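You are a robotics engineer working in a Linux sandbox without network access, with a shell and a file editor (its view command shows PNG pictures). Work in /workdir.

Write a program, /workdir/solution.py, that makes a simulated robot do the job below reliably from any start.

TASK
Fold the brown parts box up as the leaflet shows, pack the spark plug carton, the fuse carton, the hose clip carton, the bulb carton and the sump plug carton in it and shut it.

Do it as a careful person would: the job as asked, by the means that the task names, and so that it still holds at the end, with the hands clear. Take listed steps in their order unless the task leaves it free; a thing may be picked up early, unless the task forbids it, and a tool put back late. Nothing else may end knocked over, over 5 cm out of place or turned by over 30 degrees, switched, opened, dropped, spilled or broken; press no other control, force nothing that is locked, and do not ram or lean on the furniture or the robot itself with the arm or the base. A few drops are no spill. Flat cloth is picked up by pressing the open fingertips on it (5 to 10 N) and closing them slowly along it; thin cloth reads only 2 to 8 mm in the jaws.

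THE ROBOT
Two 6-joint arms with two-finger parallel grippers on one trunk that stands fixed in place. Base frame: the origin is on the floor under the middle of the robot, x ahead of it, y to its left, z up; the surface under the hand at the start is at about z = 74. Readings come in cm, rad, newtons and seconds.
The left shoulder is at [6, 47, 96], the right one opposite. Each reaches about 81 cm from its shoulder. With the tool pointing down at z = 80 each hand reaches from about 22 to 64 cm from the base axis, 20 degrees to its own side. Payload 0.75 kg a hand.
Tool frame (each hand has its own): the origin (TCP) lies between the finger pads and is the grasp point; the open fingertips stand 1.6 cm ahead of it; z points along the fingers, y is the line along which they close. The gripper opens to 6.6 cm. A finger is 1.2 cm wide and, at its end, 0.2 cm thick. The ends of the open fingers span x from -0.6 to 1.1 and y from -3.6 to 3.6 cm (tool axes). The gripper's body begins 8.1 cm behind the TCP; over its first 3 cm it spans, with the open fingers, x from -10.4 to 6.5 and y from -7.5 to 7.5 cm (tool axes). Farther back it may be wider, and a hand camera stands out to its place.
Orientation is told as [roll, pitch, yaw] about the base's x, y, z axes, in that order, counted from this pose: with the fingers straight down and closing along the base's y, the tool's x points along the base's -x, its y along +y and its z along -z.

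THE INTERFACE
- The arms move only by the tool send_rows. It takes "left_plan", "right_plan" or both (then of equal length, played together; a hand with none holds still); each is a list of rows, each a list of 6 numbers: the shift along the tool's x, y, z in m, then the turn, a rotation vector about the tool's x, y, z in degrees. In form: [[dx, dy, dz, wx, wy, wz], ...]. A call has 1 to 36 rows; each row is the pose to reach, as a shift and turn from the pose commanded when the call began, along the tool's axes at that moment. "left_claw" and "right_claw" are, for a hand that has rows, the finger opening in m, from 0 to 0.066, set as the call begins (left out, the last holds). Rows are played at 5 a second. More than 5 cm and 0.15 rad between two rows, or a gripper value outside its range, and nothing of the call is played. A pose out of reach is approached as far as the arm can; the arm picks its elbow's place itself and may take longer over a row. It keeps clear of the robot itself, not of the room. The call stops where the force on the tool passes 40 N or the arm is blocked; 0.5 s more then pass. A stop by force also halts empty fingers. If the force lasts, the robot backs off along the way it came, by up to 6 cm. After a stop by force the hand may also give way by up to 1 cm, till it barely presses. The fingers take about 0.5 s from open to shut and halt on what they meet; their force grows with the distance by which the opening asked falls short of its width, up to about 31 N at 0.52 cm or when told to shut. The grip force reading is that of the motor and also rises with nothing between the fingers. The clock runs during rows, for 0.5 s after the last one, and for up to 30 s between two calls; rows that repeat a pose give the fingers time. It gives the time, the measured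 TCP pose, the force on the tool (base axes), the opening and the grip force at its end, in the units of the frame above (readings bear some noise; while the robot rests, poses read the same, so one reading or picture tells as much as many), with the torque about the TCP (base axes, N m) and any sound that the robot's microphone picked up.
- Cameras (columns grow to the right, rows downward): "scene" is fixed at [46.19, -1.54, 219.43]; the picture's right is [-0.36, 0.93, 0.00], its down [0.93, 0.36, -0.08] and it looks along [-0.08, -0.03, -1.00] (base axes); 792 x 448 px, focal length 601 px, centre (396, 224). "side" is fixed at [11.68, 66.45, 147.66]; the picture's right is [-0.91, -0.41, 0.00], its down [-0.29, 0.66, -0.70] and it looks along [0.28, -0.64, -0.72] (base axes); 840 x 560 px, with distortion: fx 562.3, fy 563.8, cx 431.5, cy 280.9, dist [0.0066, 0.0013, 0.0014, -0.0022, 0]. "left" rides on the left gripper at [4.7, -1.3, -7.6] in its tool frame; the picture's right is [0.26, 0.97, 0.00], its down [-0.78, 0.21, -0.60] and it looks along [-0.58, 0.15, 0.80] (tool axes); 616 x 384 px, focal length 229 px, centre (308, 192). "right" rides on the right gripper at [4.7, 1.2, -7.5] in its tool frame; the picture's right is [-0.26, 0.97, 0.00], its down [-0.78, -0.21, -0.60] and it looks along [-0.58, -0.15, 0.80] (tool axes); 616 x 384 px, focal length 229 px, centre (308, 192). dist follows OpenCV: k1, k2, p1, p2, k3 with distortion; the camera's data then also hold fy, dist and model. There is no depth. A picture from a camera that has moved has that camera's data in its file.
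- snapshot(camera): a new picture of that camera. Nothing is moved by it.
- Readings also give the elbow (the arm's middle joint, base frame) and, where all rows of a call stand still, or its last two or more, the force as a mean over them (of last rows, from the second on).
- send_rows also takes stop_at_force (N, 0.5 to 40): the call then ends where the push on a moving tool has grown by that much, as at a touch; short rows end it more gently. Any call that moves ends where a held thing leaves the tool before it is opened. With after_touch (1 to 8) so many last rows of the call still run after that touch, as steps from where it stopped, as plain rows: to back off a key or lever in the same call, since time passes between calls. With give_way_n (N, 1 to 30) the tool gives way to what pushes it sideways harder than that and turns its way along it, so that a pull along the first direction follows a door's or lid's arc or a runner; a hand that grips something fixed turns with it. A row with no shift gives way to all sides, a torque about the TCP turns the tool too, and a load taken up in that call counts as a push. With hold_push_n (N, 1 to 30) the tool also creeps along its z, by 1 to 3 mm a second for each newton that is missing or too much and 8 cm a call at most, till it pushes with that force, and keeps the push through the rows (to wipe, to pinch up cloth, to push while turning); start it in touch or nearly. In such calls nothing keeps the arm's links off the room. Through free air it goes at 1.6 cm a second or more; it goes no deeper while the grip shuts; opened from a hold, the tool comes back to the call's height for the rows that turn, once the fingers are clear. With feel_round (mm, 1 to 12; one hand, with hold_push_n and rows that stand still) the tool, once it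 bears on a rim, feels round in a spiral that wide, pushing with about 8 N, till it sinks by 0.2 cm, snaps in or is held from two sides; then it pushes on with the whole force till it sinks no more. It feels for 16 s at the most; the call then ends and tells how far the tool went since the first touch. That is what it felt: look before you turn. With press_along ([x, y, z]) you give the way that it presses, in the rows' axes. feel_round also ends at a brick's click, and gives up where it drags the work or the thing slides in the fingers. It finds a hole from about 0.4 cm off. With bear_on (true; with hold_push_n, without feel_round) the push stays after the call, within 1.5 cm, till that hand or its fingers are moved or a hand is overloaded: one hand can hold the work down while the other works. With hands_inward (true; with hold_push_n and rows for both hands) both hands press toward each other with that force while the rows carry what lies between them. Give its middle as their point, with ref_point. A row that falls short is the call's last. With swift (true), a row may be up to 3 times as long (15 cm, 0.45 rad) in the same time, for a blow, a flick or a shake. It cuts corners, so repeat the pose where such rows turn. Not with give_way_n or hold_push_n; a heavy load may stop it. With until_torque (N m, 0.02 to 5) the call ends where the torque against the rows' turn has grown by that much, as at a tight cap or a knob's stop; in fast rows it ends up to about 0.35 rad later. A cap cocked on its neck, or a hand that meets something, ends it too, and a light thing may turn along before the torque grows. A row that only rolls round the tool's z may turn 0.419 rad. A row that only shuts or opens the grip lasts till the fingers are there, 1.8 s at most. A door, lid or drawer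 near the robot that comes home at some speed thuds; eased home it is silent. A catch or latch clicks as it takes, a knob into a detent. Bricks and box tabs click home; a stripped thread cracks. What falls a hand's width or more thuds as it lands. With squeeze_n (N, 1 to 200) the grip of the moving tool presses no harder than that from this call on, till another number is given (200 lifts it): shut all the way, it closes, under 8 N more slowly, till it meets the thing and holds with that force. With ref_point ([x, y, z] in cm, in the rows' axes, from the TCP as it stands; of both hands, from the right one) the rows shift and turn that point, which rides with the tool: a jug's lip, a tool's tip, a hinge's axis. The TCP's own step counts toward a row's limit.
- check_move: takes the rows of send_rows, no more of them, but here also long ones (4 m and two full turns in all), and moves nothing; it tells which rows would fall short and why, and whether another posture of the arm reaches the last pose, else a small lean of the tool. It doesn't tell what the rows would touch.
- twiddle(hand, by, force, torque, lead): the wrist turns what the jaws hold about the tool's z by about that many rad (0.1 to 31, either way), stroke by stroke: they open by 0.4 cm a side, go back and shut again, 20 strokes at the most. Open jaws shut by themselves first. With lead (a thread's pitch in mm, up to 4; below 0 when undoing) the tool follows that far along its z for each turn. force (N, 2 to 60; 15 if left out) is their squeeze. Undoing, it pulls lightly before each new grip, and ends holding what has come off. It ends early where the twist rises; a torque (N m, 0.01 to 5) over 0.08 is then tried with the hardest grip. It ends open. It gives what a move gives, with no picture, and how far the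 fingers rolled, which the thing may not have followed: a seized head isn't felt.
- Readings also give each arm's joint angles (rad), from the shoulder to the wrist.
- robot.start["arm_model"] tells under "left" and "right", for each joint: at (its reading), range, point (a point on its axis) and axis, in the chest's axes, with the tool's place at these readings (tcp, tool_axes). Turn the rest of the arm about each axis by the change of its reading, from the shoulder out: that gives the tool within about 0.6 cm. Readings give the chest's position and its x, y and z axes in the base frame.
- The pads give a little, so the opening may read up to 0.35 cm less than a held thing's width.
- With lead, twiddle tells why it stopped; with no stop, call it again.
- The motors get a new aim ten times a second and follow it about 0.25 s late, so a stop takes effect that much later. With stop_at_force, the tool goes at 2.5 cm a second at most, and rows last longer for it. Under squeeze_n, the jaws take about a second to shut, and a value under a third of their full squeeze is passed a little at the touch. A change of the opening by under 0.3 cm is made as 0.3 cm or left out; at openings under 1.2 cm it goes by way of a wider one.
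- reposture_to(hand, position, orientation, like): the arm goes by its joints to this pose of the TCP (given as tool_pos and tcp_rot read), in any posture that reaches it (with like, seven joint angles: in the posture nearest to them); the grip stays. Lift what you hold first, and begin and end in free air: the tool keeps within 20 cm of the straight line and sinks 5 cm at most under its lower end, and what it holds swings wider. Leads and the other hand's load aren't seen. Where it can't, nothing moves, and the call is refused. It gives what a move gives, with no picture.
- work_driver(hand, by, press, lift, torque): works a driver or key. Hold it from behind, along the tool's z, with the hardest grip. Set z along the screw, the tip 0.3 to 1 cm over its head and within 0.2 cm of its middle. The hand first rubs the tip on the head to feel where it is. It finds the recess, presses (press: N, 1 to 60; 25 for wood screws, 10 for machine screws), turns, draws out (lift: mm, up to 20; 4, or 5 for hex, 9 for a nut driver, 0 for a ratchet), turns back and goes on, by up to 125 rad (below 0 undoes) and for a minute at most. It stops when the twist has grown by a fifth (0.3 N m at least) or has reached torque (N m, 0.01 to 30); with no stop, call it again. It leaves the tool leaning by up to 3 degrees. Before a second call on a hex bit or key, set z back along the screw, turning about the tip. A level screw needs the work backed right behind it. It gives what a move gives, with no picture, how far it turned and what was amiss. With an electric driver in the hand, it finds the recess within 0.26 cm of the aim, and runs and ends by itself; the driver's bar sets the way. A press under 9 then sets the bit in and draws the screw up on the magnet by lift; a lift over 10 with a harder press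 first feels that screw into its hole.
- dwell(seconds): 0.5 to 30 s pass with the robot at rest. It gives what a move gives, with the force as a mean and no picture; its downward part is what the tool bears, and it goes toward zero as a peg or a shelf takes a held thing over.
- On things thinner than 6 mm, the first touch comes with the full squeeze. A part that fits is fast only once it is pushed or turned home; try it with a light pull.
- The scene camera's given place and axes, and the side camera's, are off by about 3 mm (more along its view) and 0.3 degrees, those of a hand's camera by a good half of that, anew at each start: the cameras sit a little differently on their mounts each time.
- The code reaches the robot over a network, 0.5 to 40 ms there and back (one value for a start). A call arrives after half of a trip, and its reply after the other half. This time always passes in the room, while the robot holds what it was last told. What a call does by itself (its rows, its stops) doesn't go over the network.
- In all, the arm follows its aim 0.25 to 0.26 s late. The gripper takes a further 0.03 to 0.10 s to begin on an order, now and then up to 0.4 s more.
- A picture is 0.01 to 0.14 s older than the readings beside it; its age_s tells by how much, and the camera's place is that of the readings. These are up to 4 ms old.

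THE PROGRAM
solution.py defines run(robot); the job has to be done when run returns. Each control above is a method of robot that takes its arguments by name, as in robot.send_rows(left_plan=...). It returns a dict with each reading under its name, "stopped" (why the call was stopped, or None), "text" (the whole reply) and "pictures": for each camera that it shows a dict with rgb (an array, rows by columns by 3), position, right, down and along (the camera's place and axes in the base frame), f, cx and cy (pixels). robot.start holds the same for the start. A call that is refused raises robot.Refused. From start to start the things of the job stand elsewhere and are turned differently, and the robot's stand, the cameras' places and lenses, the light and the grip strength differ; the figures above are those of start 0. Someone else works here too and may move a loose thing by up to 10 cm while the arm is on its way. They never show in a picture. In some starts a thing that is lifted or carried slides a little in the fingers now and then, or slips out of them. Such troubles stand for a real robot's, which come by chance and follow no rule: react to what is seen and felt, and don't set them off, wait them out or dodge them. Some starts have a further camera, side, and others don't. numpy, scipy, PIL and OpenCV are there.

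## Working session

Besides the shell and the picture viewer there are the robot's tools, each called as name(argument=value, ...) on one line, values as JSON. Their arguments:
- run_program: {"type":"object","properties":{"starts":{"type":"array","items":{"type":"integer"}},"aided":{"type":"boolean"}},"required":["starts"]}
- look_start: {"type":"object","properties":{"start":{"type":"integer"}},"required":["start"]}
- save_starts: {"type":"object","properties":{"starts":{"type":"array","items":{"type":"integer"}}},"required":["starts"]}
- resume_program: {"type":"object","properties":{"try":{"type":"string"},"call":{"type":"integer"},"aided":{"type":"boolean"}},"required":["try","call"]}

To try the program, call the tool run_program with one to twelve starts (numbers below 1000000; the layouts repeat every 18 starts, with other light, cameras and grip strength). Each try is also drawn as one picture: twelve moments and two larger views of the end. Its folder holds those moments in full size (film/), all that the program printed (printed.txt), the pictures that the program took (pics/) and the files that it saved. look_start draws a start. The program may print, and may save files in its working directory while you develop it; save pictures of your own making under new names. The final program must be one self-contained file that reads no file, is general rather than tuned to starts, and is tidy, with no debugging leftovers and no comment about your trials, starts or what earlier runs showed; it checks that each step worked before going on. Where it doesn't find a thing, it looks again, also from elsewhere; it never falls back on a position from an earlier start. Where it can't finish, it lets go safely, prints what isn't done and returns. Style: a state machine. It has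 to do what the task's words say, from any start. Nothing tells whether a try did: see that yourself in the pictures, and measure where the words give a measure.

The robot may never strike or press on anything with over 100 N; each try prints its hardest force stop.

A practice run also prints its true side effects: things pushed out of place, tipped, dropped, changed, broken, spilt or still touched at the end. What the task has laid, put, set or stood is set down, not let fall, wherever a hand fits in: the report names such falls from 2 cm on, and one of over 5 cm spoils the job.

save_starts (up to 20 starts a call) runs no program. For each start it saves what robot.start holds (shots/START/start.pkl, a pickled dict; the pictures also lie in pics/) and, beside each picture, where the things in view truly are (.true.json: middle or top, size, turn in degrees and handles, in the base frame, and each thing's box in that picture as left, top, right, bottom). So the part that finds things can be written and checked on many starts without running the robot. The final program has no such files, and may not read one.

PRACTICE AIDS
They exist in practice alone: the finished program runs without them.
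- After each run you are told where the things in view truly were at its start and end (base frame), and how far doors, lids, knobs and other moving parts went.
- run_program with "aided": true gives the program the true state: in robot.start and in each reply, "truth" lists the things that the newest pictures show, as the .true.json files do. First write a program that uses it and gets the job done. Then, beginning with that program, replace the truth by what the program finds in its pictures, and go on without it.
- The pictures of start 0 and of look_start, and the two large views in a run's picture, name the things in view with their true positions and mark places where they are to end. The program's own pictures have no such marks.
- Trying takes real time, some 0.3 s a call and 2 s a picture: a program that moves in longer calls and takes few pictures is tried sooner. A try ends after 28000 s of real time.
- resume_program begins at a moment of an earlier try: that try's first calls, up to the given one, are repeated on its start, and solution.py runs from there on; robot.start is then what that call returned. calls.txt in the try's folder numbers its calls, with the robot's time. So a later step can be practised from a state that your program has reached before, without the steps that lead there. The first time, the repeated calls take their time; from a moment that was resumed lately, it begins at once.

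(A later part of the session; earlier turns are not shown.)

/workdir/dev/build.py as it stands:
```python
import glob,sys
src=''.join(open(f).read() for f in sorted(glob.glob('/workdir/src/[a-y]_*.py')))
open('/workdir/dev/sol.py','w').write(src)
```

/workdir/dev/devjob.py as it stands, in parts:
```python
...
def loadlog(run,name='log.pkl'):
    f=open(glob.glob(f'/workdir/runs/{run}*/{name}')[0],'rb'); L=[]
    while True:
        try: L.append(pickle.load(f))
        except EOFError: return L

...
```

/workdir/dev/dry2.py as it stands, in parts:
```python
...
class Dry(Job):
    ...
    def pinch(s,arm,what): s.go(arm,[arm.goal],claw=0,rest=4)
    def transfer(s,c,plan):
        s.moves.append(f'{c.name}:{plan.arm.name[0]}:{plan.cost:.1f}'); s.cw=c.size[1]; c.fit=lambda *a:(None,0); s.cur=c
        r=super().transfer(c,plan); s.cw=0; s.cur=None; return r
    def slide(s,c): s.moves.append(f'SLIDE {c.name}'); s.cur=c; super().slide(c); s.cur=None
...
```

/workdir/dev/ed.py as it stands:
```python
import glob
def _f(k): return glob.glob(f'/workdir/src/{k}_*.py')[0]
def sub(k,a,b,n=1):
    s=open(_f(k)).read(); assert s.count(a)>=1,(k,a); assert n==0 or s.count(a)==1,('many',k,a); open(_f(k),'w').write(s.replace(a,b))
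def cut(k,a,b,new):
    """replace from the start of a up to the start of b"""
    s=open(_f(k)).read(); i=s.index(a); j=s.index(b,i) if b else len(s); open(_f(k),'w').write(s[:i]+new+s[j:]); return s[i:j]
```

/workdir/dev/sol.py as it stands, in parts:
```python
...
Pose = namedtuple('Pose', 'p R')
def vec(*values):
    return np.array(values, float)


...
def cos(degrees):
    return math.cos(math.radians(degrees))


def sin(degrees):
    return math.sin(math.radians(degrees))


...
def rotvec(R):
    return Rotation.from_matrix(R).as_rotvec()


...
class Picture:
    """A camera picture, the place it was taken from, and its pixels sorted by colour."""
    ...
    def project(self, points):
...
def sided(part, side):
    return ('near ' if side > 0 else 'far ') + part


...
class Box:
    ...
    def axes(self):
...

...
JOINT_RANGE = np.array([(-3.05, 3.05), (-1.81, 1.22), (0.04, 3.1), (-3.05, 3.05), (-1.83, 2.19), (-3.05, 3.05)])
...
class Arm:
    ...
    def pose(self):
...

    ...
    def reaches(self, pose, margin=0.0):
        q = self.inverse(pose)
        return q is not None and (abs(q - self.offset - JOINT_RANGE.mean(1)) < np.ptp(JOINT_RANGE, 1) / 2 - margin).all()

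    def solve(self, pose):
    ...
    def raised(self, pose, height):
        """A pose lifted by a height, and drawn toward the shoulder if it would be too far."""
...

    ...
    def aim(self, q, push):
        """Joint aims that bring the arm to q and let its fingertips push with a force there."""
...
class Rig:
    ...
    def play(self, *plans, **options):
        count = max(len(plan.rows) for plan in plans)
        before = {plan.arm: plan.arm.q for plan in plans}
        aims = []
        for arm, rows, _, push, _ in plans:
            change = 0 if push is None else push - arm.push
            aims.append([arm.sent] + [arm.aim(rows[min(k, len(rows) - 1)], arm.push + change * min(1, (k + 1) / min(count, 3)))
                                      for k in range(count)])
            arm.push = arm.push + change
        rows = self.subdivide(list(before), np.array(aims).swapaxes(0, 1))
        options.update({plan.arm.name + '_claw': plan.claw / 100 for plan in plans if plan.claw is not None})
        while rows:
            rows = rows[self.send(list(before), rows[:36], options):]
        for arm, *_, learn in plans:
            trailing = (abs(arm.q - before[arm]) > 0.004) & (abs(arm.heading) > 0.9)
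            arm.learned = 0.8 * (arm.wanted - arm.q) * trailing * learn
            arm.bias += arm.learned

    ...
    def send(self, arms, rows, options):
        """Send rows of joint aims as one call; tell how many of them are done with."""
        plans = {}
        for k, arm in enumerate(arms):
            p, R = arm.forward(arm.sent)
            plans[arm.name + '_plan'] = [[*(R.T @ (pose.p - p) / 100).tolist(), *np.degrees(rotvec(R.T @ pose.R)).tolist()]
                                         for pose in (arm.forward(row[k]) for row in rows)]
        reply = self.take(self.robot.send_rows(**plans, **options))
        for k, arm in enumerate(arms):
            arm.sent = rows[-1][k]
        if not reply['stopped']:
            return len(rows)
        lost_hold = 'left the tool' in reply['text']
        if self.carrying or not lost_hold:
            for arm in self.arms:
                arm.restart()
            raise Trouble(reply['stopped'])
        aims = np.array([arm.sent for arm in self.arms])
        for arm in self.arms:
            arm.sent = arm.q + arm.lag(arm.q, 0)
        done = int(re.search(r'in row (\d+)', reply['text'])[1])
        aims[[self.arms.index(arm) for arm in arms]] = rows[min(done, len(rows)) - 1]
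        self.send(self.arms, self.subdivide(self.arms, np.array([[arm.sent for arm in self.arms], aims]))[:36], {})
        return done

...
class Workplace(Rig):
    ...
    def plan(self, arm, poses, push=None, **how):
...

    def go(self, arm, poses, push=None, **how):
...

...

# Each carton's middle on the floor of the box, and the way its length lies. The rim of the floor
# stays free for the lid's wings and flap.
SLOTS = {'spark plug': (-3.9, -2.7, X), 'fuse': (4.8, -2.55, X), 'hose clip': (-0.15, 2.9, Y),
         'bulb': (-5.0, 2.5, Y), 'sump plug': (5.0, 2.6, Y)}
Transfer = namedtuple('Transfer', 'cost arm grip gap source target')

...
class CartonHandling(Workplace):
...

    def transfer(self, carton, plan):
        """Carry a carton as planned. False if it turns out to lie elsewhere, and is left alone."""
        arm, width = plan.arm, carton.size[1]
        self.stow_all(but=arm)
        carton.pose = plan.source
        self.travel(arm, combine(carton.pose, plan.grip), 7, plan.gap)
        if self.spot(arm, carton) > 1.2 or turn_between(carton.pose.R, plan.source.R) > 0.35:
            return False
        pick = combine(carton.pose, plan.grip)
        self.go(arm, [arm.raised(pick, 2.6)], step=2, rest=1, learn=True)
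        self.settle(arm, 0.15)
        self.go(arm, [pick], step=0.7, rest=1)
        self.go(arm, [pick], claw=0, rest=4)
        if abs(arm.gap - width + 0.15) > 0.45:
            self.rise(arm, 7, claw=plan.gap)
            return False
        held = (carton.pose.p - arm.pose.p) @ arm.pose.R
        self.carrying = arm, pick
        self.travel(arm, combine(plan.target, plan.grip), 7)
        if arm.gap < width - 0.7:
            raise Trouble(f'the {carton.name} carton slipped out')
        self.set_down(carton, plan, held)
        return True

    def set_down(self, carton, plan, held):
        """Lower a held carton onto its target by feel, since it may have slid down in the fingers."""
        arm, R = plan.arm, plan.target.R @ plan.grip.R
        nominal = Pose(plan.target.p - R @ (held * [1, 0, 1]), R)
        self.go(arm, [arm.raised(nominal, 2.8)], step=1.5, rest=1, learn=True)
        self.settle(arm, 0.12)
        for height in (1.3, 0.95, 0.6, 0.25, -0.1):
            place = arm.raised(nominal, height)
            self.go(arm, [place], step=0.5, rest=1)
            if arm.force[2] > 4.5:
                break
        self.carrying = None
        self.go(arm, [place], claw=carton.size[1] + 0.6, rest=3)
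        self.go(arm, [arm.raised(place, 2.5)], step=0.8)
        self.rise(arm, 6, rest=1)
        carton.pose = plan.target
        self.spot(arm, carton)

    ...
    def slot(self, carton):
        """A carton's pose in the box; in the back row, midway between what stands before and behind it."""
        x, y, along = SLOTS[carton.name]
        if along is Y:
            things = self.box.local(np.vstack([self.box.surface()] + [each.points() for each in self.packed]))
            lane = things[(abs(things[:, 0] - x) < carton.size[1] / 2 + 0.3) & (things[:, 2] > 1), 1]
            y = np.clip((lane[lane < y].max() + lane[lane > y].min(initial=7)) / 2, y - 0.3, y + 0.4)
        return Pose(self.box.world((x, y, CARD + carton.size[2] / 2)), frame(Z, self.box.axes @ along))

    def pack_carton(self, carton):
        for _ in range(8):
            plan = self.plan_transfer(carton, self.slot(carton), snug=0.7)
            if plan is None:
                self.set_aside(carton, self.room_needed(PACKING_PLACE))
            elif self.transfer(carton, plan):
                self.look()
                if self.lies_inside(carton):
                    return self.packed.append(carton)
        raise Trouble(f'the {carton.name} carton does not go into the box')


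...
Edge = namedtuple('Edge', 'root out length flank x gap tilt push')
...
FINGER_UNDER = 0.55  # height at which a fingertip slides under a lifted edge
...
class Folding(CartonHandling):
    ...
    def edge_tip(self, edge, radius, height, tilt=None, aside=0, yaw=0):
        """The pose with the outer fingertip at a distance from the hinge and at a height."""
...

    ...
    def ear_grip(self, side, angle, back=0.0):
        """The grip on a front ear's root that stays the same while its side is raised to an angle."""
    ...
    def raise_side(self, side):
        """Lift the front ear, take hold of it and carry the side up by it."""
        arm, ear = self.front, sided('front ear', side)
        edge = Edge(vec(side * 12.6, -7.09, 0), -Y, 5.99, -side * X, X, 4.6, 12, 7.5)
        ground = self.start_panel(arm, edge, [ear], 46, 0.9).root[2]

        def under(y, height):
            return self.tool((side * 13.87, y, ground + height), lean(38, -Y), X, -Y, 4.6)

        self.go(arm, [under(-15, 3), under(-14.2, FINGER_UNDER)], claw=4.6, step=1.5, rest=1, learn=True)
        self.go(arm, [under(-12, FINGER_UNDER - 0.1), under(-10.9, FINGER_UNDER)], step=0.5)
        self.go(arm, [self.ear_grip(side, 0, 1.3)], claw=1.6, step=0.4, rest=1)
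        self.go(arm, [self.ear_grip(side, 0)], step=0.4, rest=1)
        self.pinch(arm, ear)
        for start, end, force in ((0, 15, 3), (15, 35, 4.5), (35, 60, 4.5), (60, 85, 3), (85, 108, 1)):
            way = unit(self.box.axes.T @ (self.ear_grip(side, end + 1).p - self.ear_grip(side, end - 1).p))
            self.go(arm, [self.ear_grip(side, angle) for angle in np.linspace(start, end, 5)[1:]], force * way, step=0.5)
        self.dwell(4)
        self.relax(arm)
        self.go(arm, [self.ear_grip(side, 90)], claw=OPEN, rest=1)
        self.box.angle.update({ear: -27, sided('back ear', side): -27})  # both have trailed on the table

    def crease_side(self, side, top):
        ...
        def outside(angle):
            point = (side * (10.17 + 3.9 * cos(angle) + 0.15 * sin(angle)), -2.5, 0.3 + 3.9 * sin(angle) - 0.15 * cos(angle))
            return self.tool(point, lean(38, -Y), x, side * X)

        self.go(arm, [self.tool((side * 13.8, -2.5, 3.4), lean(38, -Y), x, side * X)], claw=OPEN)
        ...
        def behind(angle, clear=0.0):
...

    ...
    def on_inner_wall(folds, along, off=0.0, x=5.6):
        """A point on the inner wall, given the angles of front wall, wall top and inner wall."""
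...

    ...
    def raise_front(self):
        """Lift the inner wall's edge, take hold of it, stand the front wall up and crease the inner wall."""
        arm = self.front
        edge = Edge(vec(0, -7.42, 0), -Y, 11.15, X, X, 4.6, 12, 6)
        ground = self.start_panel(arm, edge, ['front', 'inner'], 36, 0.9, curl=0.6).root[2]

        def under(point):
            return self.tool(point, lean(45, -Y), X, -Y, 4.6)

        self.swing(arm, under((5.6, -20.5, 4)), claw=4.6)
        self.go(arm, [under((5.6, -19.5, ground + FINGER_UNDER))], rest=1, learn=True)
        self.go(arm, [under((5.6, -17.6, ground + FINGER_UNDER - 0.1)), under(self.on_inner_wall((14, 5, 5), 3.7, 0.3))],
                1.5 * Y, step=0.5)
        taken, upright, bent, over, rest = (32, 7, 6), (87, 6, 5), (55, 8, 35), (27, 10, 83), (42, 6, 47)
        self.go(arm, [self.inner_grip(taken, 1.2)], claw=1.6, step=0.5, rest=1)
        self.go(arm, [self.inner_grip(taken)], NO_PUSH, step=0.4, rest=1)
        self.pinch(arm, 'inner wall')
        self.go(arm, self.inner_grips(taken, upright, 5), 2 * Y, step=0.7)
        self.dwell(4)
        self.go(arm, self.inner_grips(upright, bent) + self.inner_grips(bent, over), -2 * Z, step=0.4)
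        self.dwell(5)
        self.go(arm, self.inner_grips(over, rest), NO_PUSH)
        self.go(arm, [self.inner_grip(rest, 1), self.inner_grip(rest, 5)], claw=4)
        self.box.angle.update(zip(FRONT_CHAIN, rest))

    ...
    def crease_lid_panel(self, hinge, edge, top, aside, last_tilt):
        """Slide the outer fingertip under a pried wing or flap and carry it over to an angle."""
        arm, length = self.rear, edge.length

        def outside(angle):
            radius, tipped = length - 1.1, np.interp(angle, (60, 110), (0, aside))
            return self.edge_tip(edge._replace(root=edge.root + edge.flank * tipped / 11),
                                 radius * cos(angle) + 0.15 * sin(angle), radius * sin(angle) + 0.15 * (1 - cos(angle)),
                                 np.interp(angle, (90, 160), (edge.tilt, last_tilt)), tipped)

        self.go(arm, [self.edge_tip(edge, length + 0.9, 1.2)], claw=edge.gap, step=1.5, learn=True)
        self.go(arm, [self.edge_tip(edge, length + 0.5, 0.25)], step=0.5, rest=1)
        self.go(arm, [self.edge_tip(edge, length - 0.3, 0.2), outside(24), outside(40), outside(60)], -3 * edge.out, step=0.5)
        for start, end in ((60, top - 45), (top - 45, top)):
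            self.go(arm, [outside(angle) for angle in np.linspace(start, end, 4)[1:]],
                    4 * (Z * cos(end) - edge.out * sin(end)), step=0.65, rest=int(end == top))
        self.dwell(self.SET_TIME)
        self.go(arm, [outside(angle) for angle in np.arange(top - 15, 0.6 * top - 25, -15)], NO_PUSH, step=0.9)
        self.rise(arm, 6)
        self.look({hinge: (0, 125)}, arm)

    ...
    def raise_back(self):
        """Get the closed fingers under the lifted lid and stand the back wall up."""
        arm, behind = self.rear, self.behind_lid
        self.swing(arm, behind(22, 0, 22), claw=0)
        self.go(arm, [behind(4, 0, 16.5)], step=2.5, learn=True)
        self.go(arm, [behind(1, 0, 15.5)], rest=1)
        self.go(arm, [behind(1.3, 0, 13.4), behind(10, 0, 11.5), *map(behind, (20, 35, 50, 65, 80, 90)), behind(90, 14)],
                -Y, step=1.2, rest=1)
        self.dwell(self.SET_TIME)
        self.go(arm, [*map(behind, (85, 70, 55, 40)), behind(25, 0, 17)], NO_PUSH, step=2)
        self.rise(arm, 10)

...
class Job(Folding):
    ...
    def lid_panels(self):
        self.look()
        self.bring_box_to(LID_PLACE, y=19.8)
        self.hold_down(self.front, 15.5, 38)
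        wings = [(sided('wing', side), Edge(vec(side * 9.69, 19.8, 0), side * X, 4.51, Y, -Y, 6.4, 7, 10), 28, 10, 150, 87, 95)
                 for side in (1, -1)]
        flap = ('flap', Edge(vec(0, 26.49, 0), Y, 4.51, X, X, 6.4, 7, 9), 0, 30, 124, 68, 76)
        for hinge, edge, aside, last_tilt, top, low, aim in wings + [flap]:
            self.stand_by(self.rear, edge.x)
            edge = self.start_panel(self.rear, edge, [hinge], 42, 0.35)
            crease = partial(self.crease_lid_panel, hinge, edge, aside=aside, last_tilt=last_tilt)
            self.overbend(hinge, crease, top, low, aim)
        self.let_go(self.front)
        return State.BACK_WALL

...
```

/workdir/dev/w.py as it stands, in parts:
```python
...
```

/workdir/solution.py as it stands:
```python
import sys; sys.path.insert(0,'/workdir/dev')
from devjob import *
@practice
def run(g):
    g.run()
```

```bash
cd /workdir/dev; awk '$1>=505 && $1<=526' ../runs/077_start46/trace.txt | sed -E 's/  */ /g; s/\[ /[/g; s/push \[-?0\. -?0\. -?0\.\] //' | cut -c1-170; LOG=1 python w.py 077_start46 left,scene 507,525,527,552 - 800; echo; awk '$1>=540 && $1<=575' ../runs/077_start53/trace.txt | sed -E 's/  */ /g; s/\[ /[/g; s/push \[-?0\. -?0\. -?0\.\] //' | cut -c1-170; grep -n -B6 -A22 "thud" ../runs/077_start53/out.txt | cut -c1-170
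```

```text
505 849 pack_carton/transfer l rows 14 goal [-29.36 -30.96 9.99] off [0.05 -0.56 -0.17] F [5.14 -1.61 -0.1 ] gap 4.99
506 850 pack_carton/transfer l rows 3 goal [-29.48 -30.94 8.96] off [-0.27 -0.36 0.32] F [0.9 0.06 0.7 ] gap 4.99
508 853 pack_carton/transfer l rows 4 goal [-29.28 -30.53 4.56] off [0.36 -0.29 -0.3 ] F [5.67 -0.83 0.5 ] gap 4.99
509 854 pack_carton/transfer l rows 2 goal [-29.28 -30.53 4.56] off [-0.1 -0.16 0.02] F [6.07 -0.74 1.3 ] gap 4.99
510 855 pack_carton/transfer l rows 2 goal [-29.28 -30.53 4.56] off [-0.14 0.13 0.21] F [-5.87 0.94 -1.7 ] gap 4.99
511 856 pack_carton/transfer l rows 2 goal [-29.28 -30.53 4.56] off [-0.03 0.09 0.12] F [-6.03 -0.56 -0.9 ] gap 4.99
512 857 pack_carton/transfer l rows 5 goal [-29.92 -30.42 1.96] off [0.01 0.04 0.15] F [8.95 -1.46 5.1 ] gap 4.96
513 859 pack_carton/transfer l rows 5 goal [-29.92 -30.42 1.96] off [-0.2 0.01 0.13] F [6.16 -1.15 2.8 ] gap 2.67
514 860 pack_carton/transfer l rows 4 goal [-28.86 -30.61 9.99] off [-0. 0.08 -0.06] F [-5.47 0.82 -0.7 ] gap 2.67
515 864 pack_carton/transfer l rows 14 goal [4.35 -2.55 9.99] off [-0.12 -0.04 0.21] F [-2.56 3.51 -1.8 ] gap 2.67
516 865 pack_carton/transfer l rows 3 goal [4.35 -2.55 9.26] off [-0.14 -0.12 0.08] F [-0.3 -0.09 1. ] gap 2.67
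517 866 transfer/set_down l rows 4 goal [4.35 -2.55 5.18] off [-0.11 -0.01 -0.19] F [-0.11 -0.2 0.2 ] gap 2.67
518 867 transfer/set_down l rows 2 goal [4.35 -2.55 5.18] off [0.29 -0.08 -0.13] F [-1.23 1.65 -1.8 ] gap 2.67
519 868 transfer/set_down l rows 2 goal [4.35 -2.55 5.18] off [0.17 -0.14 -0.17] F [-0.39 0.32 -2. ] gap 2.67
520 869 transfer/set_down l rows 2 goal [4.35 -2.55 5.18] off [-0.08 0.21 0.18] F [0.09 -0.2 -1.3 ] gap 2.67
521 870 transfer/set_down l rows 4 goal [4.35 -2.55 3.68] off [-0.43 0.26 0.6 ] F [1.74 -1.57 6.5 ] gap 2.67
522 872 transfer/set_down l rows 4 goal [4.35 -2.55 3.68] off [-0.37 0.08 0.22] F [-0.33 -0.69 0.4 ] gap 3.39
523 873 transfer/set_down l rows 4 goal [4.35 -2.55 6.18] off [-0.41 0.15 0.4 ] F [-0.41 -0.28 -1.9 ] gap 3.39
524 874 transfer/set_down l rows 4 goal [4.35 -2.55 12.18] off [-0.35 0.04 0.05] F [0.37 -0.72 -0.9 ] gap 3.39

543 896 pack_carton/transfer l rows 5 goal [5.94 0.08 21.65] off [0.05 -0.02 -0.05] F [-0.31 -0.5 -1.1 ] gap 3.37
544 899 pack_carton/transfer l rows 14 goal [-14.57 36.5 21.65] off [-0.19 0.2 -0.29] F [-3.2 0.05 -0.3 ] gap 5.59
545 901 pack_carton/transfer l rows 9 goal [-14.57 36.5 9.45] off [-0.08 0.17 -0.18] F [0. 0.1 0.2] gap 5.59
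547 903 pack_carton/transfer l rows 4 goal [-14.53 36.52 5.05] off [0.02 0.22 -0.22] F [0.51 0.39 0.1 ] gap 5.59
548 904 pack_carton/transfer l rows 2 goal [-14.53 36.52 5.05] off [0.14 0.04 -0.08] F [-2.31 -0.76 -1.3 ] gap 5.59
549 905 pack_carton/transfer l rows 5 goal [-14.53 36.52 2.45] off [0.07 -0.12 -0.07] F [0.22 1.1 0.8 ] gap 5.59
550 907 pack_carton/transfer l rows 5 goal [-14.53 36.52 2.45] off [0.06 -0.11 -0.07] F [0.32 1.2 2.2 ] gap 3.29
551 909 pack_carton/transfer l rows 8 goal [-14.53 36.52 21.65] off [0.16 -0.11 0.02] F [1.01 0.58 -1.9 ] gap 3.29
552 914 pack_carton/transfer l rows 19 goal [0.12 3.46 21.65] off [0.2 -0.04 -0.3 ] F [3.35 3.35 -1.4 ] gap 3.29
553 916 pack_carton/transfer l rows 8 goal [-0.15 3.05 9.75] off [0.36 0.01 -0.59] F [1.53 1.98 -0.2 ] gap 3.29
554 917 transfer/set_down l rows 4 goal [-0.15 3.17 5.47] off [0.08 -0.33 0.25] F [0.9 -0.21 0.2 ] gap 3.29
555 918 transfer/set_down l rows 2 goal [-0.15 3.17 5.47] off [-0.3 0.23 -0.14] F [0.2 -0. 0.2] gap 3.29
556 919 transfer/set_down l rows 2 goal [-0.15 3.17 5.47] off [0.01 0.07 0.05] F [-2.66 -3.66 -0.6 ] gap 3.29
557 920 transfer/set_down l rows 4 goal [-0.15 3.17 3.97] off [0.05 0.12 -0.1 ] F [0.7 0.29 0.3 ] gap 3.29
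558 921 transfer/set_down l rows 2 goal [-0.15 3.17 3.62] off [0.02 0.08 -0.08] F [-0.7 0.21 0.9 ] gap 3.29
559 922 transfer/set_down l rows 2 goal [-0.15 3.17 3.27] off [0.03 0.09 -0.12] F [-0.61 -0.39 0.3 ] gap 3.29
560 923 transfer/set_down l rows 2 goal [-0.15 3.17 2.92] off [0.03 0.09 -0.04] F [0.1 -0. 1.3] gap 3.29
561 924 transfer/set_down l rows 2 goal [-0.15 3.17 2.57] off [0.05 0.12 0.15] F [0.21 0.8 5.1 ] gap 3.29
562 926 transfer/set_down l rows 4 goal [-0.15 3.17 2.57] off [0.04 0.04 0.15] F [-1.11 -0.68 0.3 ] gap 4.0
563 928 transfer/set_down l rows 4 goal [-0.15 3.17 5.07] off [-0.04 0.02 0.06] F [-0.5 -0.29 -1.6 ] gap 4.0
564 929 transfer/set_down l rows 4 goal [-0.15 3.17 11.07] off [0.07 0.16 0.03] F [0.82 1.19 -1.5 ] gap 4.0
568 931 pack_carton/transfer l rows 5 goal [0.13 3.59 22. ] off [0.01 0.11 0.01] F [-0.21 -0.4 -1.6 ] gap 4.0
569 938 pack_carton/transfer l rows 31 goal [16.65 68.08 30. ] off [-0.07 0.12 -0.28] F [-0.17 2. 0.7 ] gap 6.59
570 941 pack_carton/transfer r rows 14 goal [9.78 -29.34 9.16] off [0.02 0.01 -0.18] F [-0.49 0.71 0.8 ] gap 5.59
571 942 pack_carton/transfer r rows 3 goal [9.78 -29.34 9.16] off [-0.01 0.03 -0.19] F [0.5 0.29 1.1 ] gap 5.59
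573 944 pack_carton/transfer r rows 4 goal [9.76 -29.43 4.76] off [0.01 -0.05 -0.18] F [-0.6 0.11 1.2 ] gap 5.59
574 945 pack_carton/transfer r rows 2 goal [9.76 -29.43 4.76] off [0.2 -0. 0. ] F [-1.09 0.92 -1.8 ] gap 5.59
575 946 pack_carton/transfer r rows 2 goal [9.76 -29.43 4.76] off [-0.25 0.17 0.09] F [-0.6 0.21 -1.3 ] gap 5.59
```

View /workdir/dev/v.png

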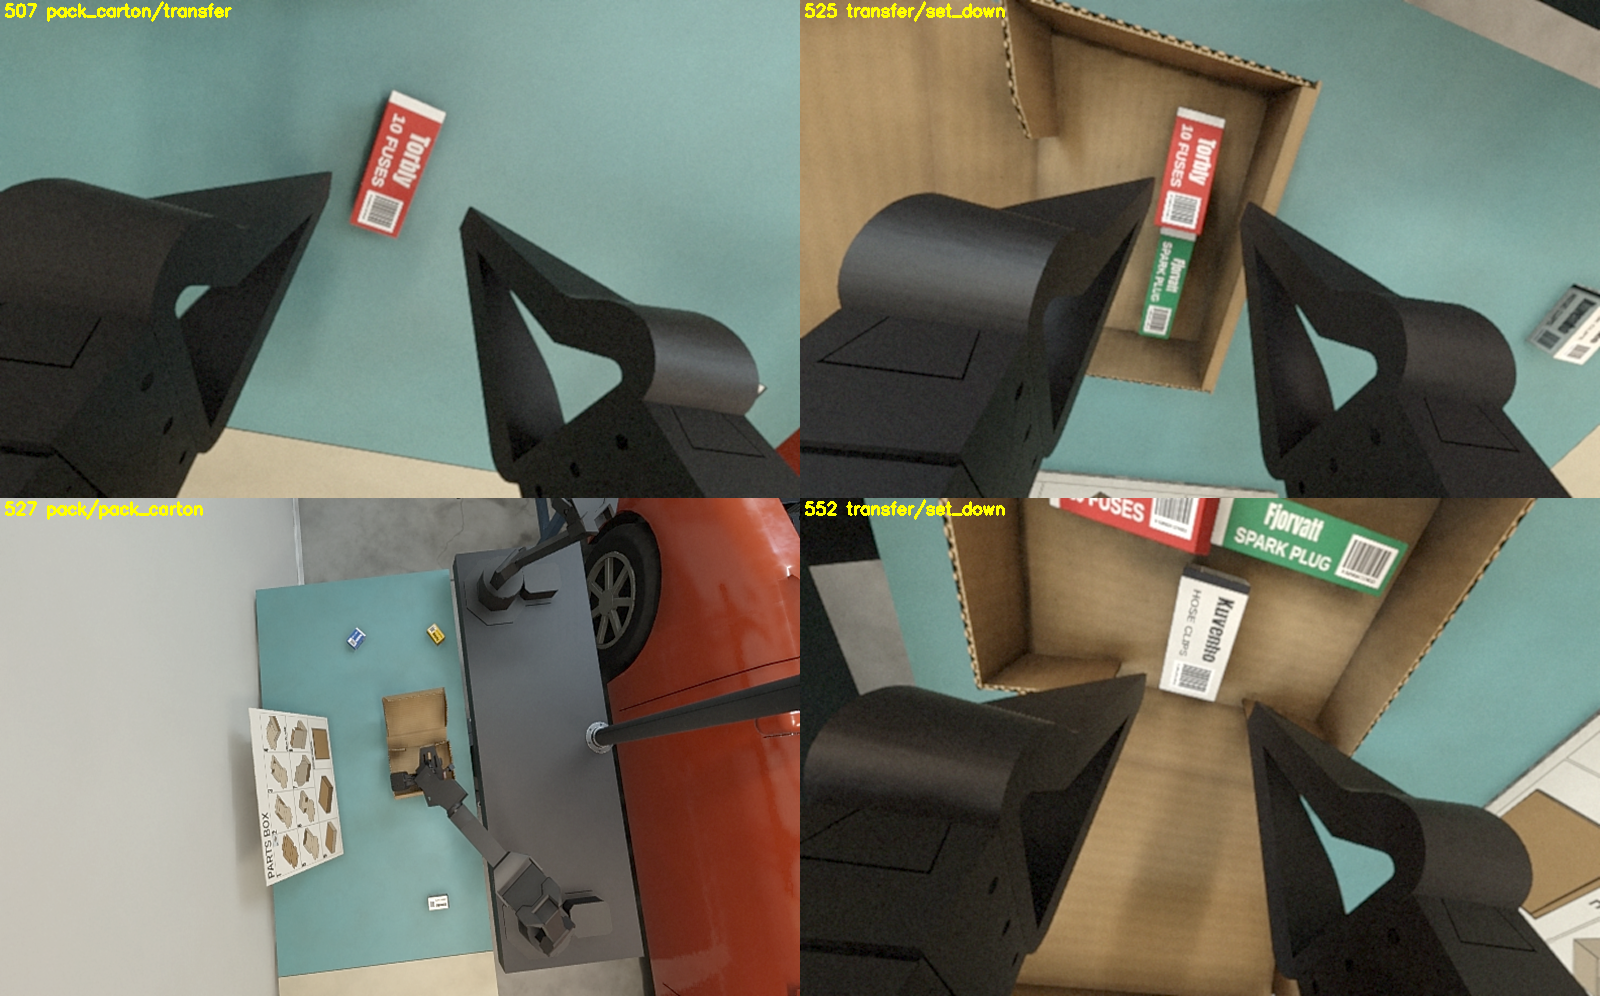

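```bash
cd /workdir/dev; grep -n -B4 -A24 "thud" ../runs/077_start51/out.txt | cut -c1-170;  awk '$1>=546 && $1<=562' ../runs/077_start51/trace.txt | sed -E 's/  */ /g; s/\[ /[/g; s/push \[-?0\. -?0\. -?0\.\] //' | cut -c1-170; grep -l "thud\|slipped" ../runs/0[67]*/out.txt; for r in 077_start40 077_start41; do grep -B1 -A6 "start_panel" ../runs/$r/out.txt | grep -v "^--" | cut -c1-140 | grep "look\|ground" | head -20; done
```

```text
113-  pack_carton['fuse'] @544 t=897
114-    transfer['fuse'] @544 t=897
115-      spot@547 moved 0.0 fuse [27.58 41.88 75.  ] [7.  2.8 2. ] err [0.38 0.08 0.  ] 1 tilt 0
116-   !! call 552 stopped: stopped in row 10 (left hand): the held thing left the tool; the commanded pose is now the measured one | clock: 910.0 left_tool_pos: [34.78, 
117:   !! call 552 heard: thud
118-Could not pack the cartons: stopped in row 10 (left hand): the held thing left the tool; the commanded pose is now the measured one
119-come_clear @552 t=910
120-take_stock['PACK'] @559 t=921
121-      look@560 box [35.61  2.27] 180.6 err [0.41 0.17] -0.4 lid=0(12.1)
122-       spark plug [39.46  4.85 75.45] [9.  2.3 2.3] err [0.46 0.15 0.05] -0 tilt 0
123-       fuse [35.98 22.14 75.  ] [7.  2.8 2. ] err [0.58 0.24 0.  ] -4 tilt 0
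124-       hose clip [45.81 48.49 75.2 ] [6.5 3.4 2.4] err [0.51 0.39 0.  ] -1 tilt 0
125-       bulb [ 27.55 -44.04  75.1 ] [6.  3.4 2.2] err [0.25 0.06 0.  ] -3 tilt 0
126-       sump plug [ 59.02 -28.66  75.1 ] [5.5 4.  2.2] err [0.52 0.14 0.  ] -1 tilt 0
127-      look@564 box [35.61  2.29] 180.6 err [0.41 0.19] -0.4 lid=0(12.1)
128-pack @564 t=927
129-  pack_carton['fuse'] @564 t=927
130-    transfer['fuse'] @564 t=927
131-      spot@567 moved 0.1 fuse [35.88 22.18 75.  ] [7.  2.8 2. ] err [0.48 0.28 0.  ] -0 tilt 0
132-      set_down['fuse'] @573 t=938
133-      spot@583 moved 0.1 fuse [30.66  4.79 75.3 ] [7.  2.8 2. ] err [0.36 0.29 0.  ] -1 tilt 0
134-      look@585 box [35.58  2.44] 180.7 err [0.38 0.34] -0.3 lid=0(12.1)
135-  pack_carton['hose clip'] @585 t=949
136-    transfer['hose clip'] @585 t=949
137-      spot@588 moved 0.5 hose clip [45.87 47.95 75.2 ] [6.5 3.4 2.4] err [ 0.57 -0.15  0.  ] -0 tilt 0
138-      set_down['hose clip'] @594 t=965
139-      spot@605 moved 0.2 hose clip [35.65 -0.43 75.5 ] [6.5 3.4 2.4] err [0.45 0.07 0.  ] -0 tilt 0
140-      look@607 box [35.59  2.39] 180.6 err [0.39 0.29] -0.4 
141-  pack_carton['bulb'] @607 t=976
546 902 pack_carton/transfer l rows 3 goal [7.43 -39.69 9.05] off [0.29 -0.12 -0.13] F [-0.59 0.61 1. ] gap 5.0
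548 903 pack_carton/transfer l rows 4 goal [7.44 -39.64 4.65] off [0.03 -0.08 -0.1 ] F [-0.2 -0.1 1.5] gap 5.0
549 905 pack_carton/transfer l rows 5 goal [7.44 -39.64 2.05] off [-0.05 0.05 -0.09] F [-0.89 1.11 1.2 ] gap 5.0
550 906 pack_carton/transfer l rows 5 goal [7.44 -39.64 2.05] off [0.05 0.02 -0.16] F [-1.39 0.71 1.8 ] gap 2.69
551 908 pack_carton/transfer l rows 4 goal [7.44 -39.64 10.02] off [-0.15 -0.04 0.03] F [0.1 -0.2 -0.5] gap 2.69
552 910 pack_carton/transfer l rows 13 goal [4.55 -2.55 10.02] off [-4.14 -10.59 0.94] F [1.47 -2.91 -0.9 ] gap 0.0
553 911 come_clear l rows 3 goal [0.41 -13.17 10.95] off [-0.02 0.06 0.01] F [-1.6 0.41 -0.5 ] gap 0.0
554 912 come_clear l rows 3 goal [0.39 -13.18 16.95] off [0.06 0.02 -0.39] F [0.1 0.1 -1.5] gap 0.0
555 913 come_clear l rows 3 goal [0.39 -13.18 22.95] off [-0.06 -0.03 -0.2 ] F [-0.6 0.31 -1. ] gap 0.0
556 914 come_clear r rows 3 goal [16.49 68.12 29.95] off [-0.02 -0.01 0.04] F [0.2 0.1 0.1] gap 6.6
557 916 come_clear r rows 3 goal [16.49 68.12 29.95] off [-0.02 -0.01 0.04] F [0.7 0.49 0.4 ] gap 6.6
558 920 come_clear l rows 22 goal [15.04 -63.91 30. ] off [-0.02 -0.02 0.02] F [-1.31 -1.09 -0.3 ] gap 6.58
559 921 come_clear r rows 1 goal [16.23 68.09 30. ] off [-0.01 -0.08 -0.12] F [1.59 -1.51 -1.3 ] gap 6.6
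562 927 take_stock l rows 18 goal [-0.25 -18.6 12.48] off [0.27 -0.1 -0.17] F [1.1 0.49 -0.1 ] gap 6.58
../runs/074_start35/out.txt
../runs/077_start51/out.txt
      ground 0.22
      look@114 box [40.93  3.76] 179.9 err [0.63 0.66] -0.1 near front ear=0(0.5)
      ground 0.21
      look@132 box [40.87  3.74] 181.0 err [0.57 0.64] 0.0 near front ear=22(22.3)
      look@156 box [40.95  3.73] 180.9 err [0.65 0.73] -0.1 near side=92(92.0) near front ear=-30(-31.2)
      ground 0.39
      look@173 box [40.94  3.69] 180.7 err [0.64 0.69] 0.7 far front ear=30(30.4)
      look@197 box [40.93  3.74] 181.0 err [0.63 0.64] -0.0 far side=93(93.6) far front ear=-38(-38.1) far back ear=-28(-38.2)
      ground 0.28
      look@260 box [40.97  3.99] 181.4 err [0.57 0.69] 0.4 front=8(6.4) inner=-3(-0.1)
      look@357 box [40.09  3.98] 182.0 err [0.59 0.68] -0.0 
      ground 0.03
      look@381 box [39.7   3.87] 183.7 err [0.6  0.67] 0.7 near wing=10(12.5)
      look@392 box [39.64  3.9 ] 183.7 err [0.54 0.7 ] 0.7 near wing=100(93.8)
      ground 0.06
      look@410 box [39.67  3.89] 183.7 err [0.57 0.69] 0.7 far wing=18(17.3)
      look@421 box [39.67  3.89] 183.6 err [0.57 0.69] 0.6 far wing=98(98.1)
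      ground 0.15
      look@439 box [39.67  3.92] 183.6 err [0.57 0.72] 0.6 flap=16(15.8)
      look@450 box [39.67  3.96] 183.6 err [0.57 0.66] 0.6 flap=77(77.9)
      ground 0.01
      look@147 box [40.84  2.69] 181.1 err [-0.16  0.09] 0.1 near front ear=22(21.5)
      look@171 box [40.88  2.69] 181.0 err [-0.12  0.09] -0.0 near side=92(91.5) near front ear=-29(-30.3)
      ground -0.01
      look@188 box [40.84  2.66] 180.6 err [-0.16  0.06] 0.6 far front ear=30(29.6)
      look@212 box [40.79  2.7 ] 180.8 err [-0.11  0.1 ] 0.8 far side=93(92.7) far front ear=-35(-34.2)
      ground 0.02
      look@275 box [40.82  2.74] 180.8 err [-0.18  0.14] 0.8 front=7(5.4) inner=-3(-0.1)
      look@375 box [40.22  4.1 ] 181.1 err [-0.18  0.1 ] 0.1 
      ground 0.01
      look@396 box [39.87  4.06] 182.8 err [-0.13  0.06] 0.8 near wing=10(12.3)
      look@407 box [39.83  4.08] 182.8 err [-0.17  0.08] 0.8 near wing=100(93.0)
      ground -0.28
      look@425 box [39.81  4.07] 182.8 err [-0.19  0.07] 0.8 far wing=18(18.2)
      look@436 box [39.84  4.06] 182.7 err [-0.16  0.06] 0.7 far wing=94(95.6)
      ground -0.16
      look@455 box [39.84  4.12] 182.7 err [-0.16  0.12] 0.7 flap=2(0.0)
      ground -0.18
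      look@474 box [39.88  4.16] 182.5 err [-0.22  0.16] 0.5 flap=16(15.0)
      look@485 box [39.88  4.16] 182.5 err [-0.22  0.06] 0.5 flap=75(75.4)
```

```bash
cd /workdir/dev; ls *.png | head -30; python - <<'E'
from devjob import *
best=None
import glob
for run in ['077_start49','077_start37','077_start45','077_start46','077_start40','077_start41']:
    for l in loadlog(run):
        im=l['pic']['rgb'].astype(int)
        w=((im.min(2)>150)&(im.max(2)-im.min(2)<25)).mean()
        p=Picture(l['pic'],Pose(*l['pose']))
        px=p.project(np.array([[66,-18,78.],[66,18,78],[80,-18,96],[80,18,96]]))
        ok=(px>0).all() and (px[:,0]<im.shape[1]).all() and (px[:,1]<im.shape[0]).all()
        a=cv2.contourArea(cv2.convexHull(px.astype(np.float32))) if ok else 0
        if best is None or a>best[0]: best=(a,run,l['n'],l['cam'])
print(best)
E
```

```text
ov0.png
ov1.png
side0.png
v.png
v1.png
(39736.989166528685, '077_start49', 346, 'left')
```

```bash
cd /workdir/dev; python - <<'E'
import cv2
im=cv2.imread('/workdir/start0/pics/000_side.png'); print(im.shape)
cv2.imwrite('v.png',cv2.resize(im,None,fx=2,fy=2,interpolation=cv2.INTER_CUBIC))
E
ls -t ../runs/00[2-9]*/ | head -40
```

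```text
(560, 840, 3)
../runs/009_start2/:
film
log.pkl
out.txt
pics
data.pkl
printed.txt
solution.py
calls.txt
film.png

../runs/008_start2/:
film
log.pkl
out.txt
pics
data.pkl
printed.txt
solution.py
calls.txt
film.png

../runs/007_start2/:
film
log.pkl
out.txt
pics
data.pkl
in.state
cal.state
printed.txt
solution.py
calls.txt
film.png

../runs/006_start14/:
film
out.txt
data.pkl
pics
```

View /workdir/dev/v.png

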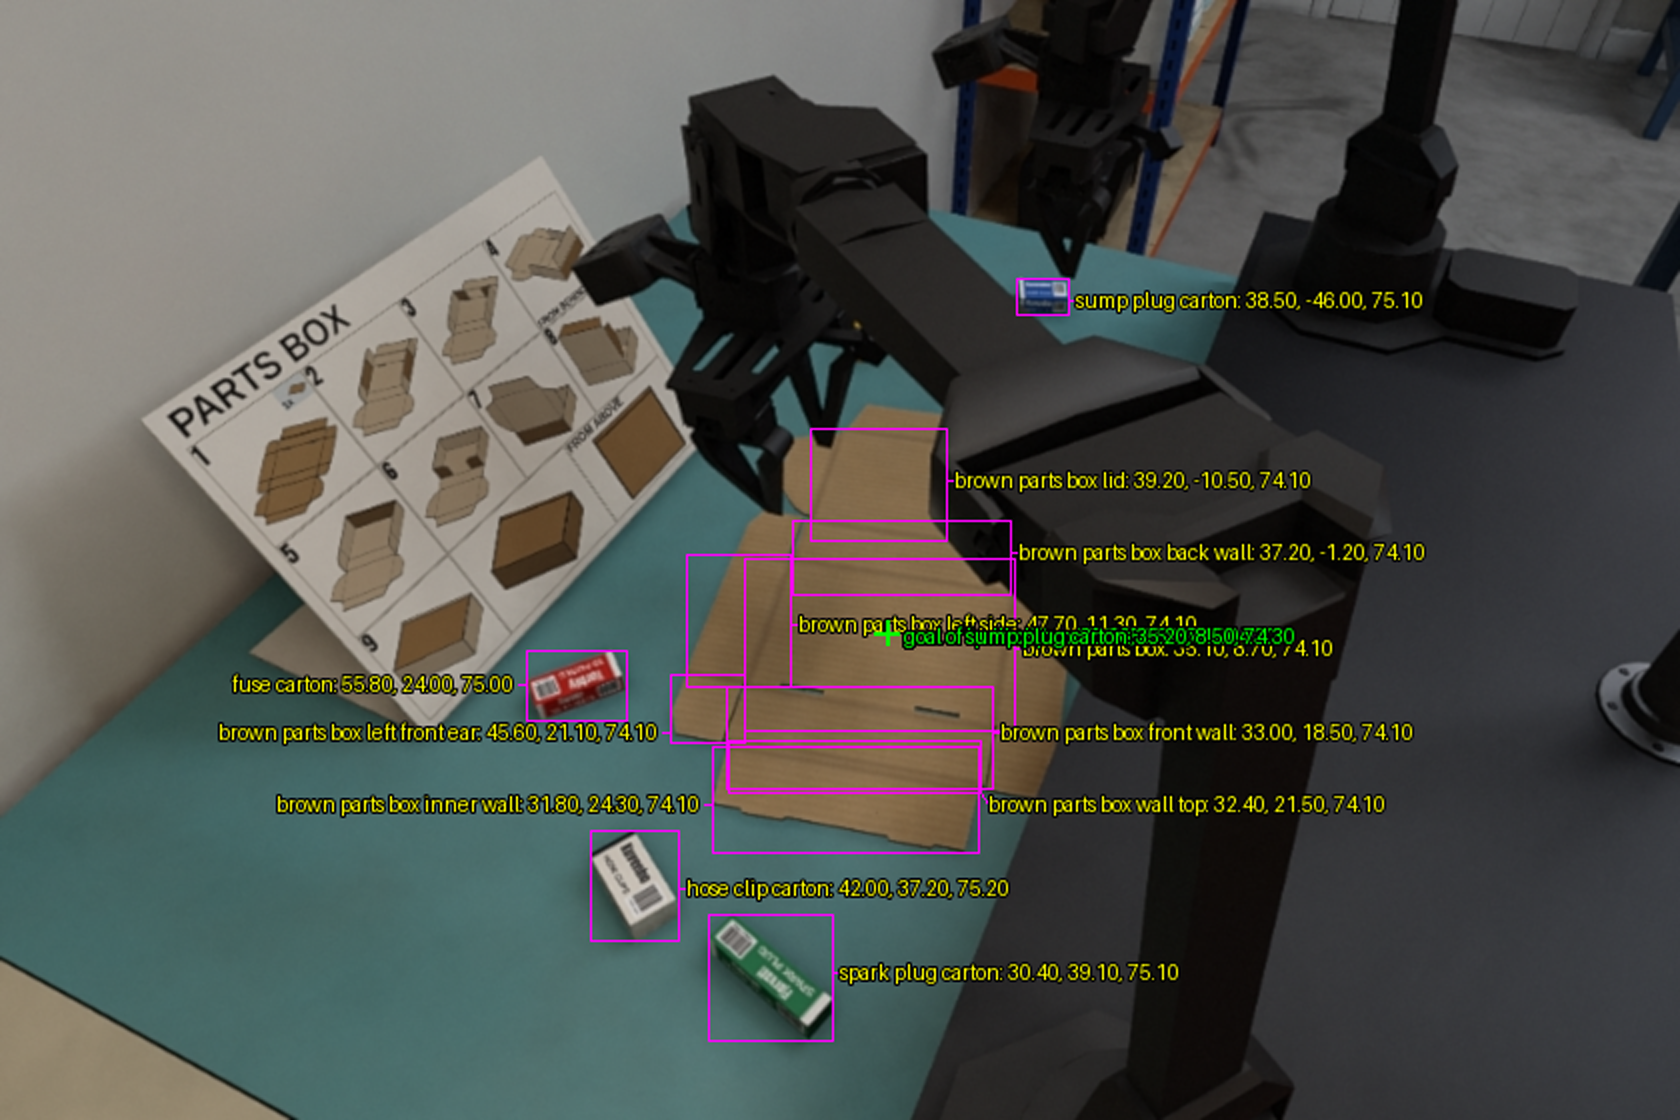

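```bash
cd /workdir/dev; python - <<'E'
from ed import *
sub('e',"""# Each carton's middle on the floor of the box, and the way its length lies. The rim of the floor
# stays free for the lid's wings and flap.
SLOTS = {'spark plug': (-3.9, -2.7, X), 'fuse': (4.8, -2.55, X), 'hose clip': (-0.15, 2.9, Y),
         'bulb': (-5.0, 2.5, Y), 'sump plug': (5.0, 2.6, Y)}
""","""# Where each carton's middle is lowered into the box, the way its length lies, and how far it is then
# drawn in, so that the rim of the floor stays free for the lid's wings and flap.
Slot = namedtuple('Slot', 'x y along nudge', defaults=[0.0])
SLOTS = {'spark plug': Slot(-4.1, -2.7, X), 'fuse': Slot(5.3, -2.55, X, -0.5), 'hose clip': Slot(-0.15, 2.9, Y),
         'bulb': Slot(-5.0, 2.5, Y), 'sump plug': Slot(5.0, 2.6, Y)}
""")
sub('e',"def transfer(self, carton, plan):","def transfer(self, carton, plan, nudge=0.0):")
sub('e',"self.set_down(carton, plan, held)\n","self.set_down(carton, plan, held, nudge * self.box.axes[:, 0])\n")
sub('e',"def set_down(self, carton, plan, held):","def set_down(self, carton, plan, held, nudge):")
sub('e',"            place = arm.raised(nominal, height)\n","            place = arm.raised(Pose(nominal.p + nudge * (height < 1), R), height)\n")
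sub('e',"        carton.pose = plan.target\n","        carton.pose = Pose(plan.target.p + nudge, plan.target.R)\n")
sub('e',"x, y, along = SLOTS[carton.name]","x, y, along, _ = SLOTS[carton.name]")
sub('e',"elif self.transfer(carton, plan):","elif self.transfer(carton, plan, SLOTS[carton.name].nudge):")
E
sed -i 's/def transfer(s,c,plan):/def transfer(s,c,plan,*a):/; s/r=super().transfer(c,plan);/r=super().transfer(c,plan,*a);/' dry2.py; python build.py; awk 'length>120{print FILENAME": "FNR": "length}' ../src/*.py; (python dry2.py 0 0 1 2 3 4 5 6 7 8 > /tmp/d1.txt 2>&1 &) ; python dry2.py 0 9 10 11 12 13 14 15 16 17 > /tmp/d2.txt 2>&1; sleep 15; cat /tmp/d1.txt /tmp/d2.txt | grep -c "packed and shut"; grep -h "^  t " /tmp/d1.txt /tmp/d2.txt | grep -o "fuse:[lr]:[0-9.]*" | sort | uniq -c | tr '\n' ' '
```

```text
../src/c_motion.py: 91: 121
../src/c_motion.py: 184: 127
../src/c_motion.py: 215: 123
../src/f_folding.py: 111: 121
../src/f_folding.py: 122: 125
../src/f_folding.py: 198: 121
../src/f_folding.py: 307: 126
../src/f_folding.py: 345: 121
../src/g_job.py: 147: 127
18
      1 fuse:l:0.1       6 fuse:l:0.2       3 fuse:l:0.4       1 fuse:l:0.6       1 fuse:l:0.7       1 fuse:l:1.2       7 fuse:l:2.0       6 fuse:l:2.1       2 fuse:l:2.2       1 fuse:l:2.5       1 fuse:l:2.7       1 fuse:l:4.0 
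```

```bash
cd /workdir/dev; python - <<'E'
from ed import *
sub('c',"""        return q is not None and (abs(q - self.offset - JOINT_RANGE.mean(1)) < np.ptp(JOINT_RANGE, 1) / 2 - margin).all()
""","""        low, high = JOINT_RANGE.T + self.offset
        return q is not None and ((q > low + margin) & (q < high - margin)).all()
""")
sub('c',"""            aims.append([arm.sent] + [arm.aim(rows[min(k, len(rows) - 1)], arm.push + change * min(1, (k + 1) / min(count, 3)))
                                      for k in range(count)])
""","""            pushes = [arm.push + change * min(1, (k + 1) / min(count, 3)) for k in range(count)]
            aims.append([arm.sent] + [arm.aim(rows[min(k, len(rows) - 1)], pushes[k]) for k in range(count)])
""")
sub('c',"""            plans[arm.name + '_plan'] = [[*(R.T @ (pose.p - p) / 100).tolist(), *np.degrees(rotvec(R.T @ pose.R)).tolist()]
""","""            plans[arm.name + '_plan'] = [vec(*R.T @ (pose.p - p) / 100, *np.degrees(rotvec(R.T @ pose.R))).tolist()
""")
sub('f',"""            self.go(arm, [self.ear_grip(side, angle) for angle in np.linspace(start, end, 5)[1:]], force * way, step=0.5)
""","""            grips = [self.ear_grip(side, angle) for angle in np.linspace(start, end, 5)[1:]]
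            self.go(arm, grips, force * way, step=0.5)
""")
sub('f',"""            point = (side * (10.17 + 3.9 * cos(angle) + 0.15 * sin(angle)), -2.5, 0.3 + 3.9 * sin(angle) - 0.15 * cos(angle))
""","""            point = (side * (10.17 + 3.9 * cos(angle) + 0.15 * sin(angle)), -2.5,
                     0.3 + 3.9 * sin(angle) - 0.15 * cos(angle))
""")
sub('f',"""        self.go(arm, [under((5.6, -17.6, ground + FINGER_UNDER - 0.1)), under(self.on_inner_wall((14, 5, 5), 3.7, 0.3))],
                1.5 * Y, step=0.5)
""","""        self.go(arm, [under((5.6, -17.6, ground + FINGER_UNDER - 0.1)),
                      under(self.on_inner_wall((14, 5, 5), 3.7, 0.3))], 1.5 * Y, step=0.5)
""")
sub('f',"""        self.go(arm, [self.edge_tip(edge, length - 0.3, 0.2), outside(24), outside(40), outside(60)], -3 * edge.out, step=0.5)
""","""        self.go(arm, [self.edge_tip(edge, length - 0.3, 0.2), *map(outside, (24, 40, 60))], -3 * edge.out, step=0.5)
""")
sub('f',"""        self.go(arm, [behind(1.3, 0, 13.4), behind(10, 0, 11.5), *map(behind, (20, 35, 50, 65, 80, 90)), behind(90, 14)],
                -Y, step=1.2, rest=1)
""","""        self.go(arm, [behind(1.3, 0, 13.4), behind(10, 0, 11.5), *map(behind, (20, 35, 50, 65, 80, 90)),
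                      behind(90, 14)], -Y, step=1.2, rest=1)
""")
sub('g',"""        wings = [(sided('wing', side), Edge(vec(side * 9.69, 19.8, 0), side * X, 4.51, Y, -Y, 6.4, 7, 10), 28, 10, 150, 87, 95)
                 for side in (1, -1)]
""","""        wings = [(sided('wing', side), Edge(vec(side * 9.69, 19.8, 0), side * X, 4.51, Y, -Y, 6.4, 7, 10),
                  28, 10, 150, 87, 95) for side in (1, -1)]
""")
E
python build.py; awk 'length>120' sol.py | wc -l; python dry2.py 0 2 | cut -c1-200; cp sol.py ../solution.py; rm -rf src_078; cp -r ../src src_078
```

```text
0
start 2
The box is folded, packed and shut.
  t 946 calls 483 pics 111 cpu 18 ['sump plug:r:0.1', 'spark plug:l:1.5', 'fuse:l:2.1', 'hose clip:l:0.2', 'bulb:r:2.0', 'sump plug:r:1.3']
```

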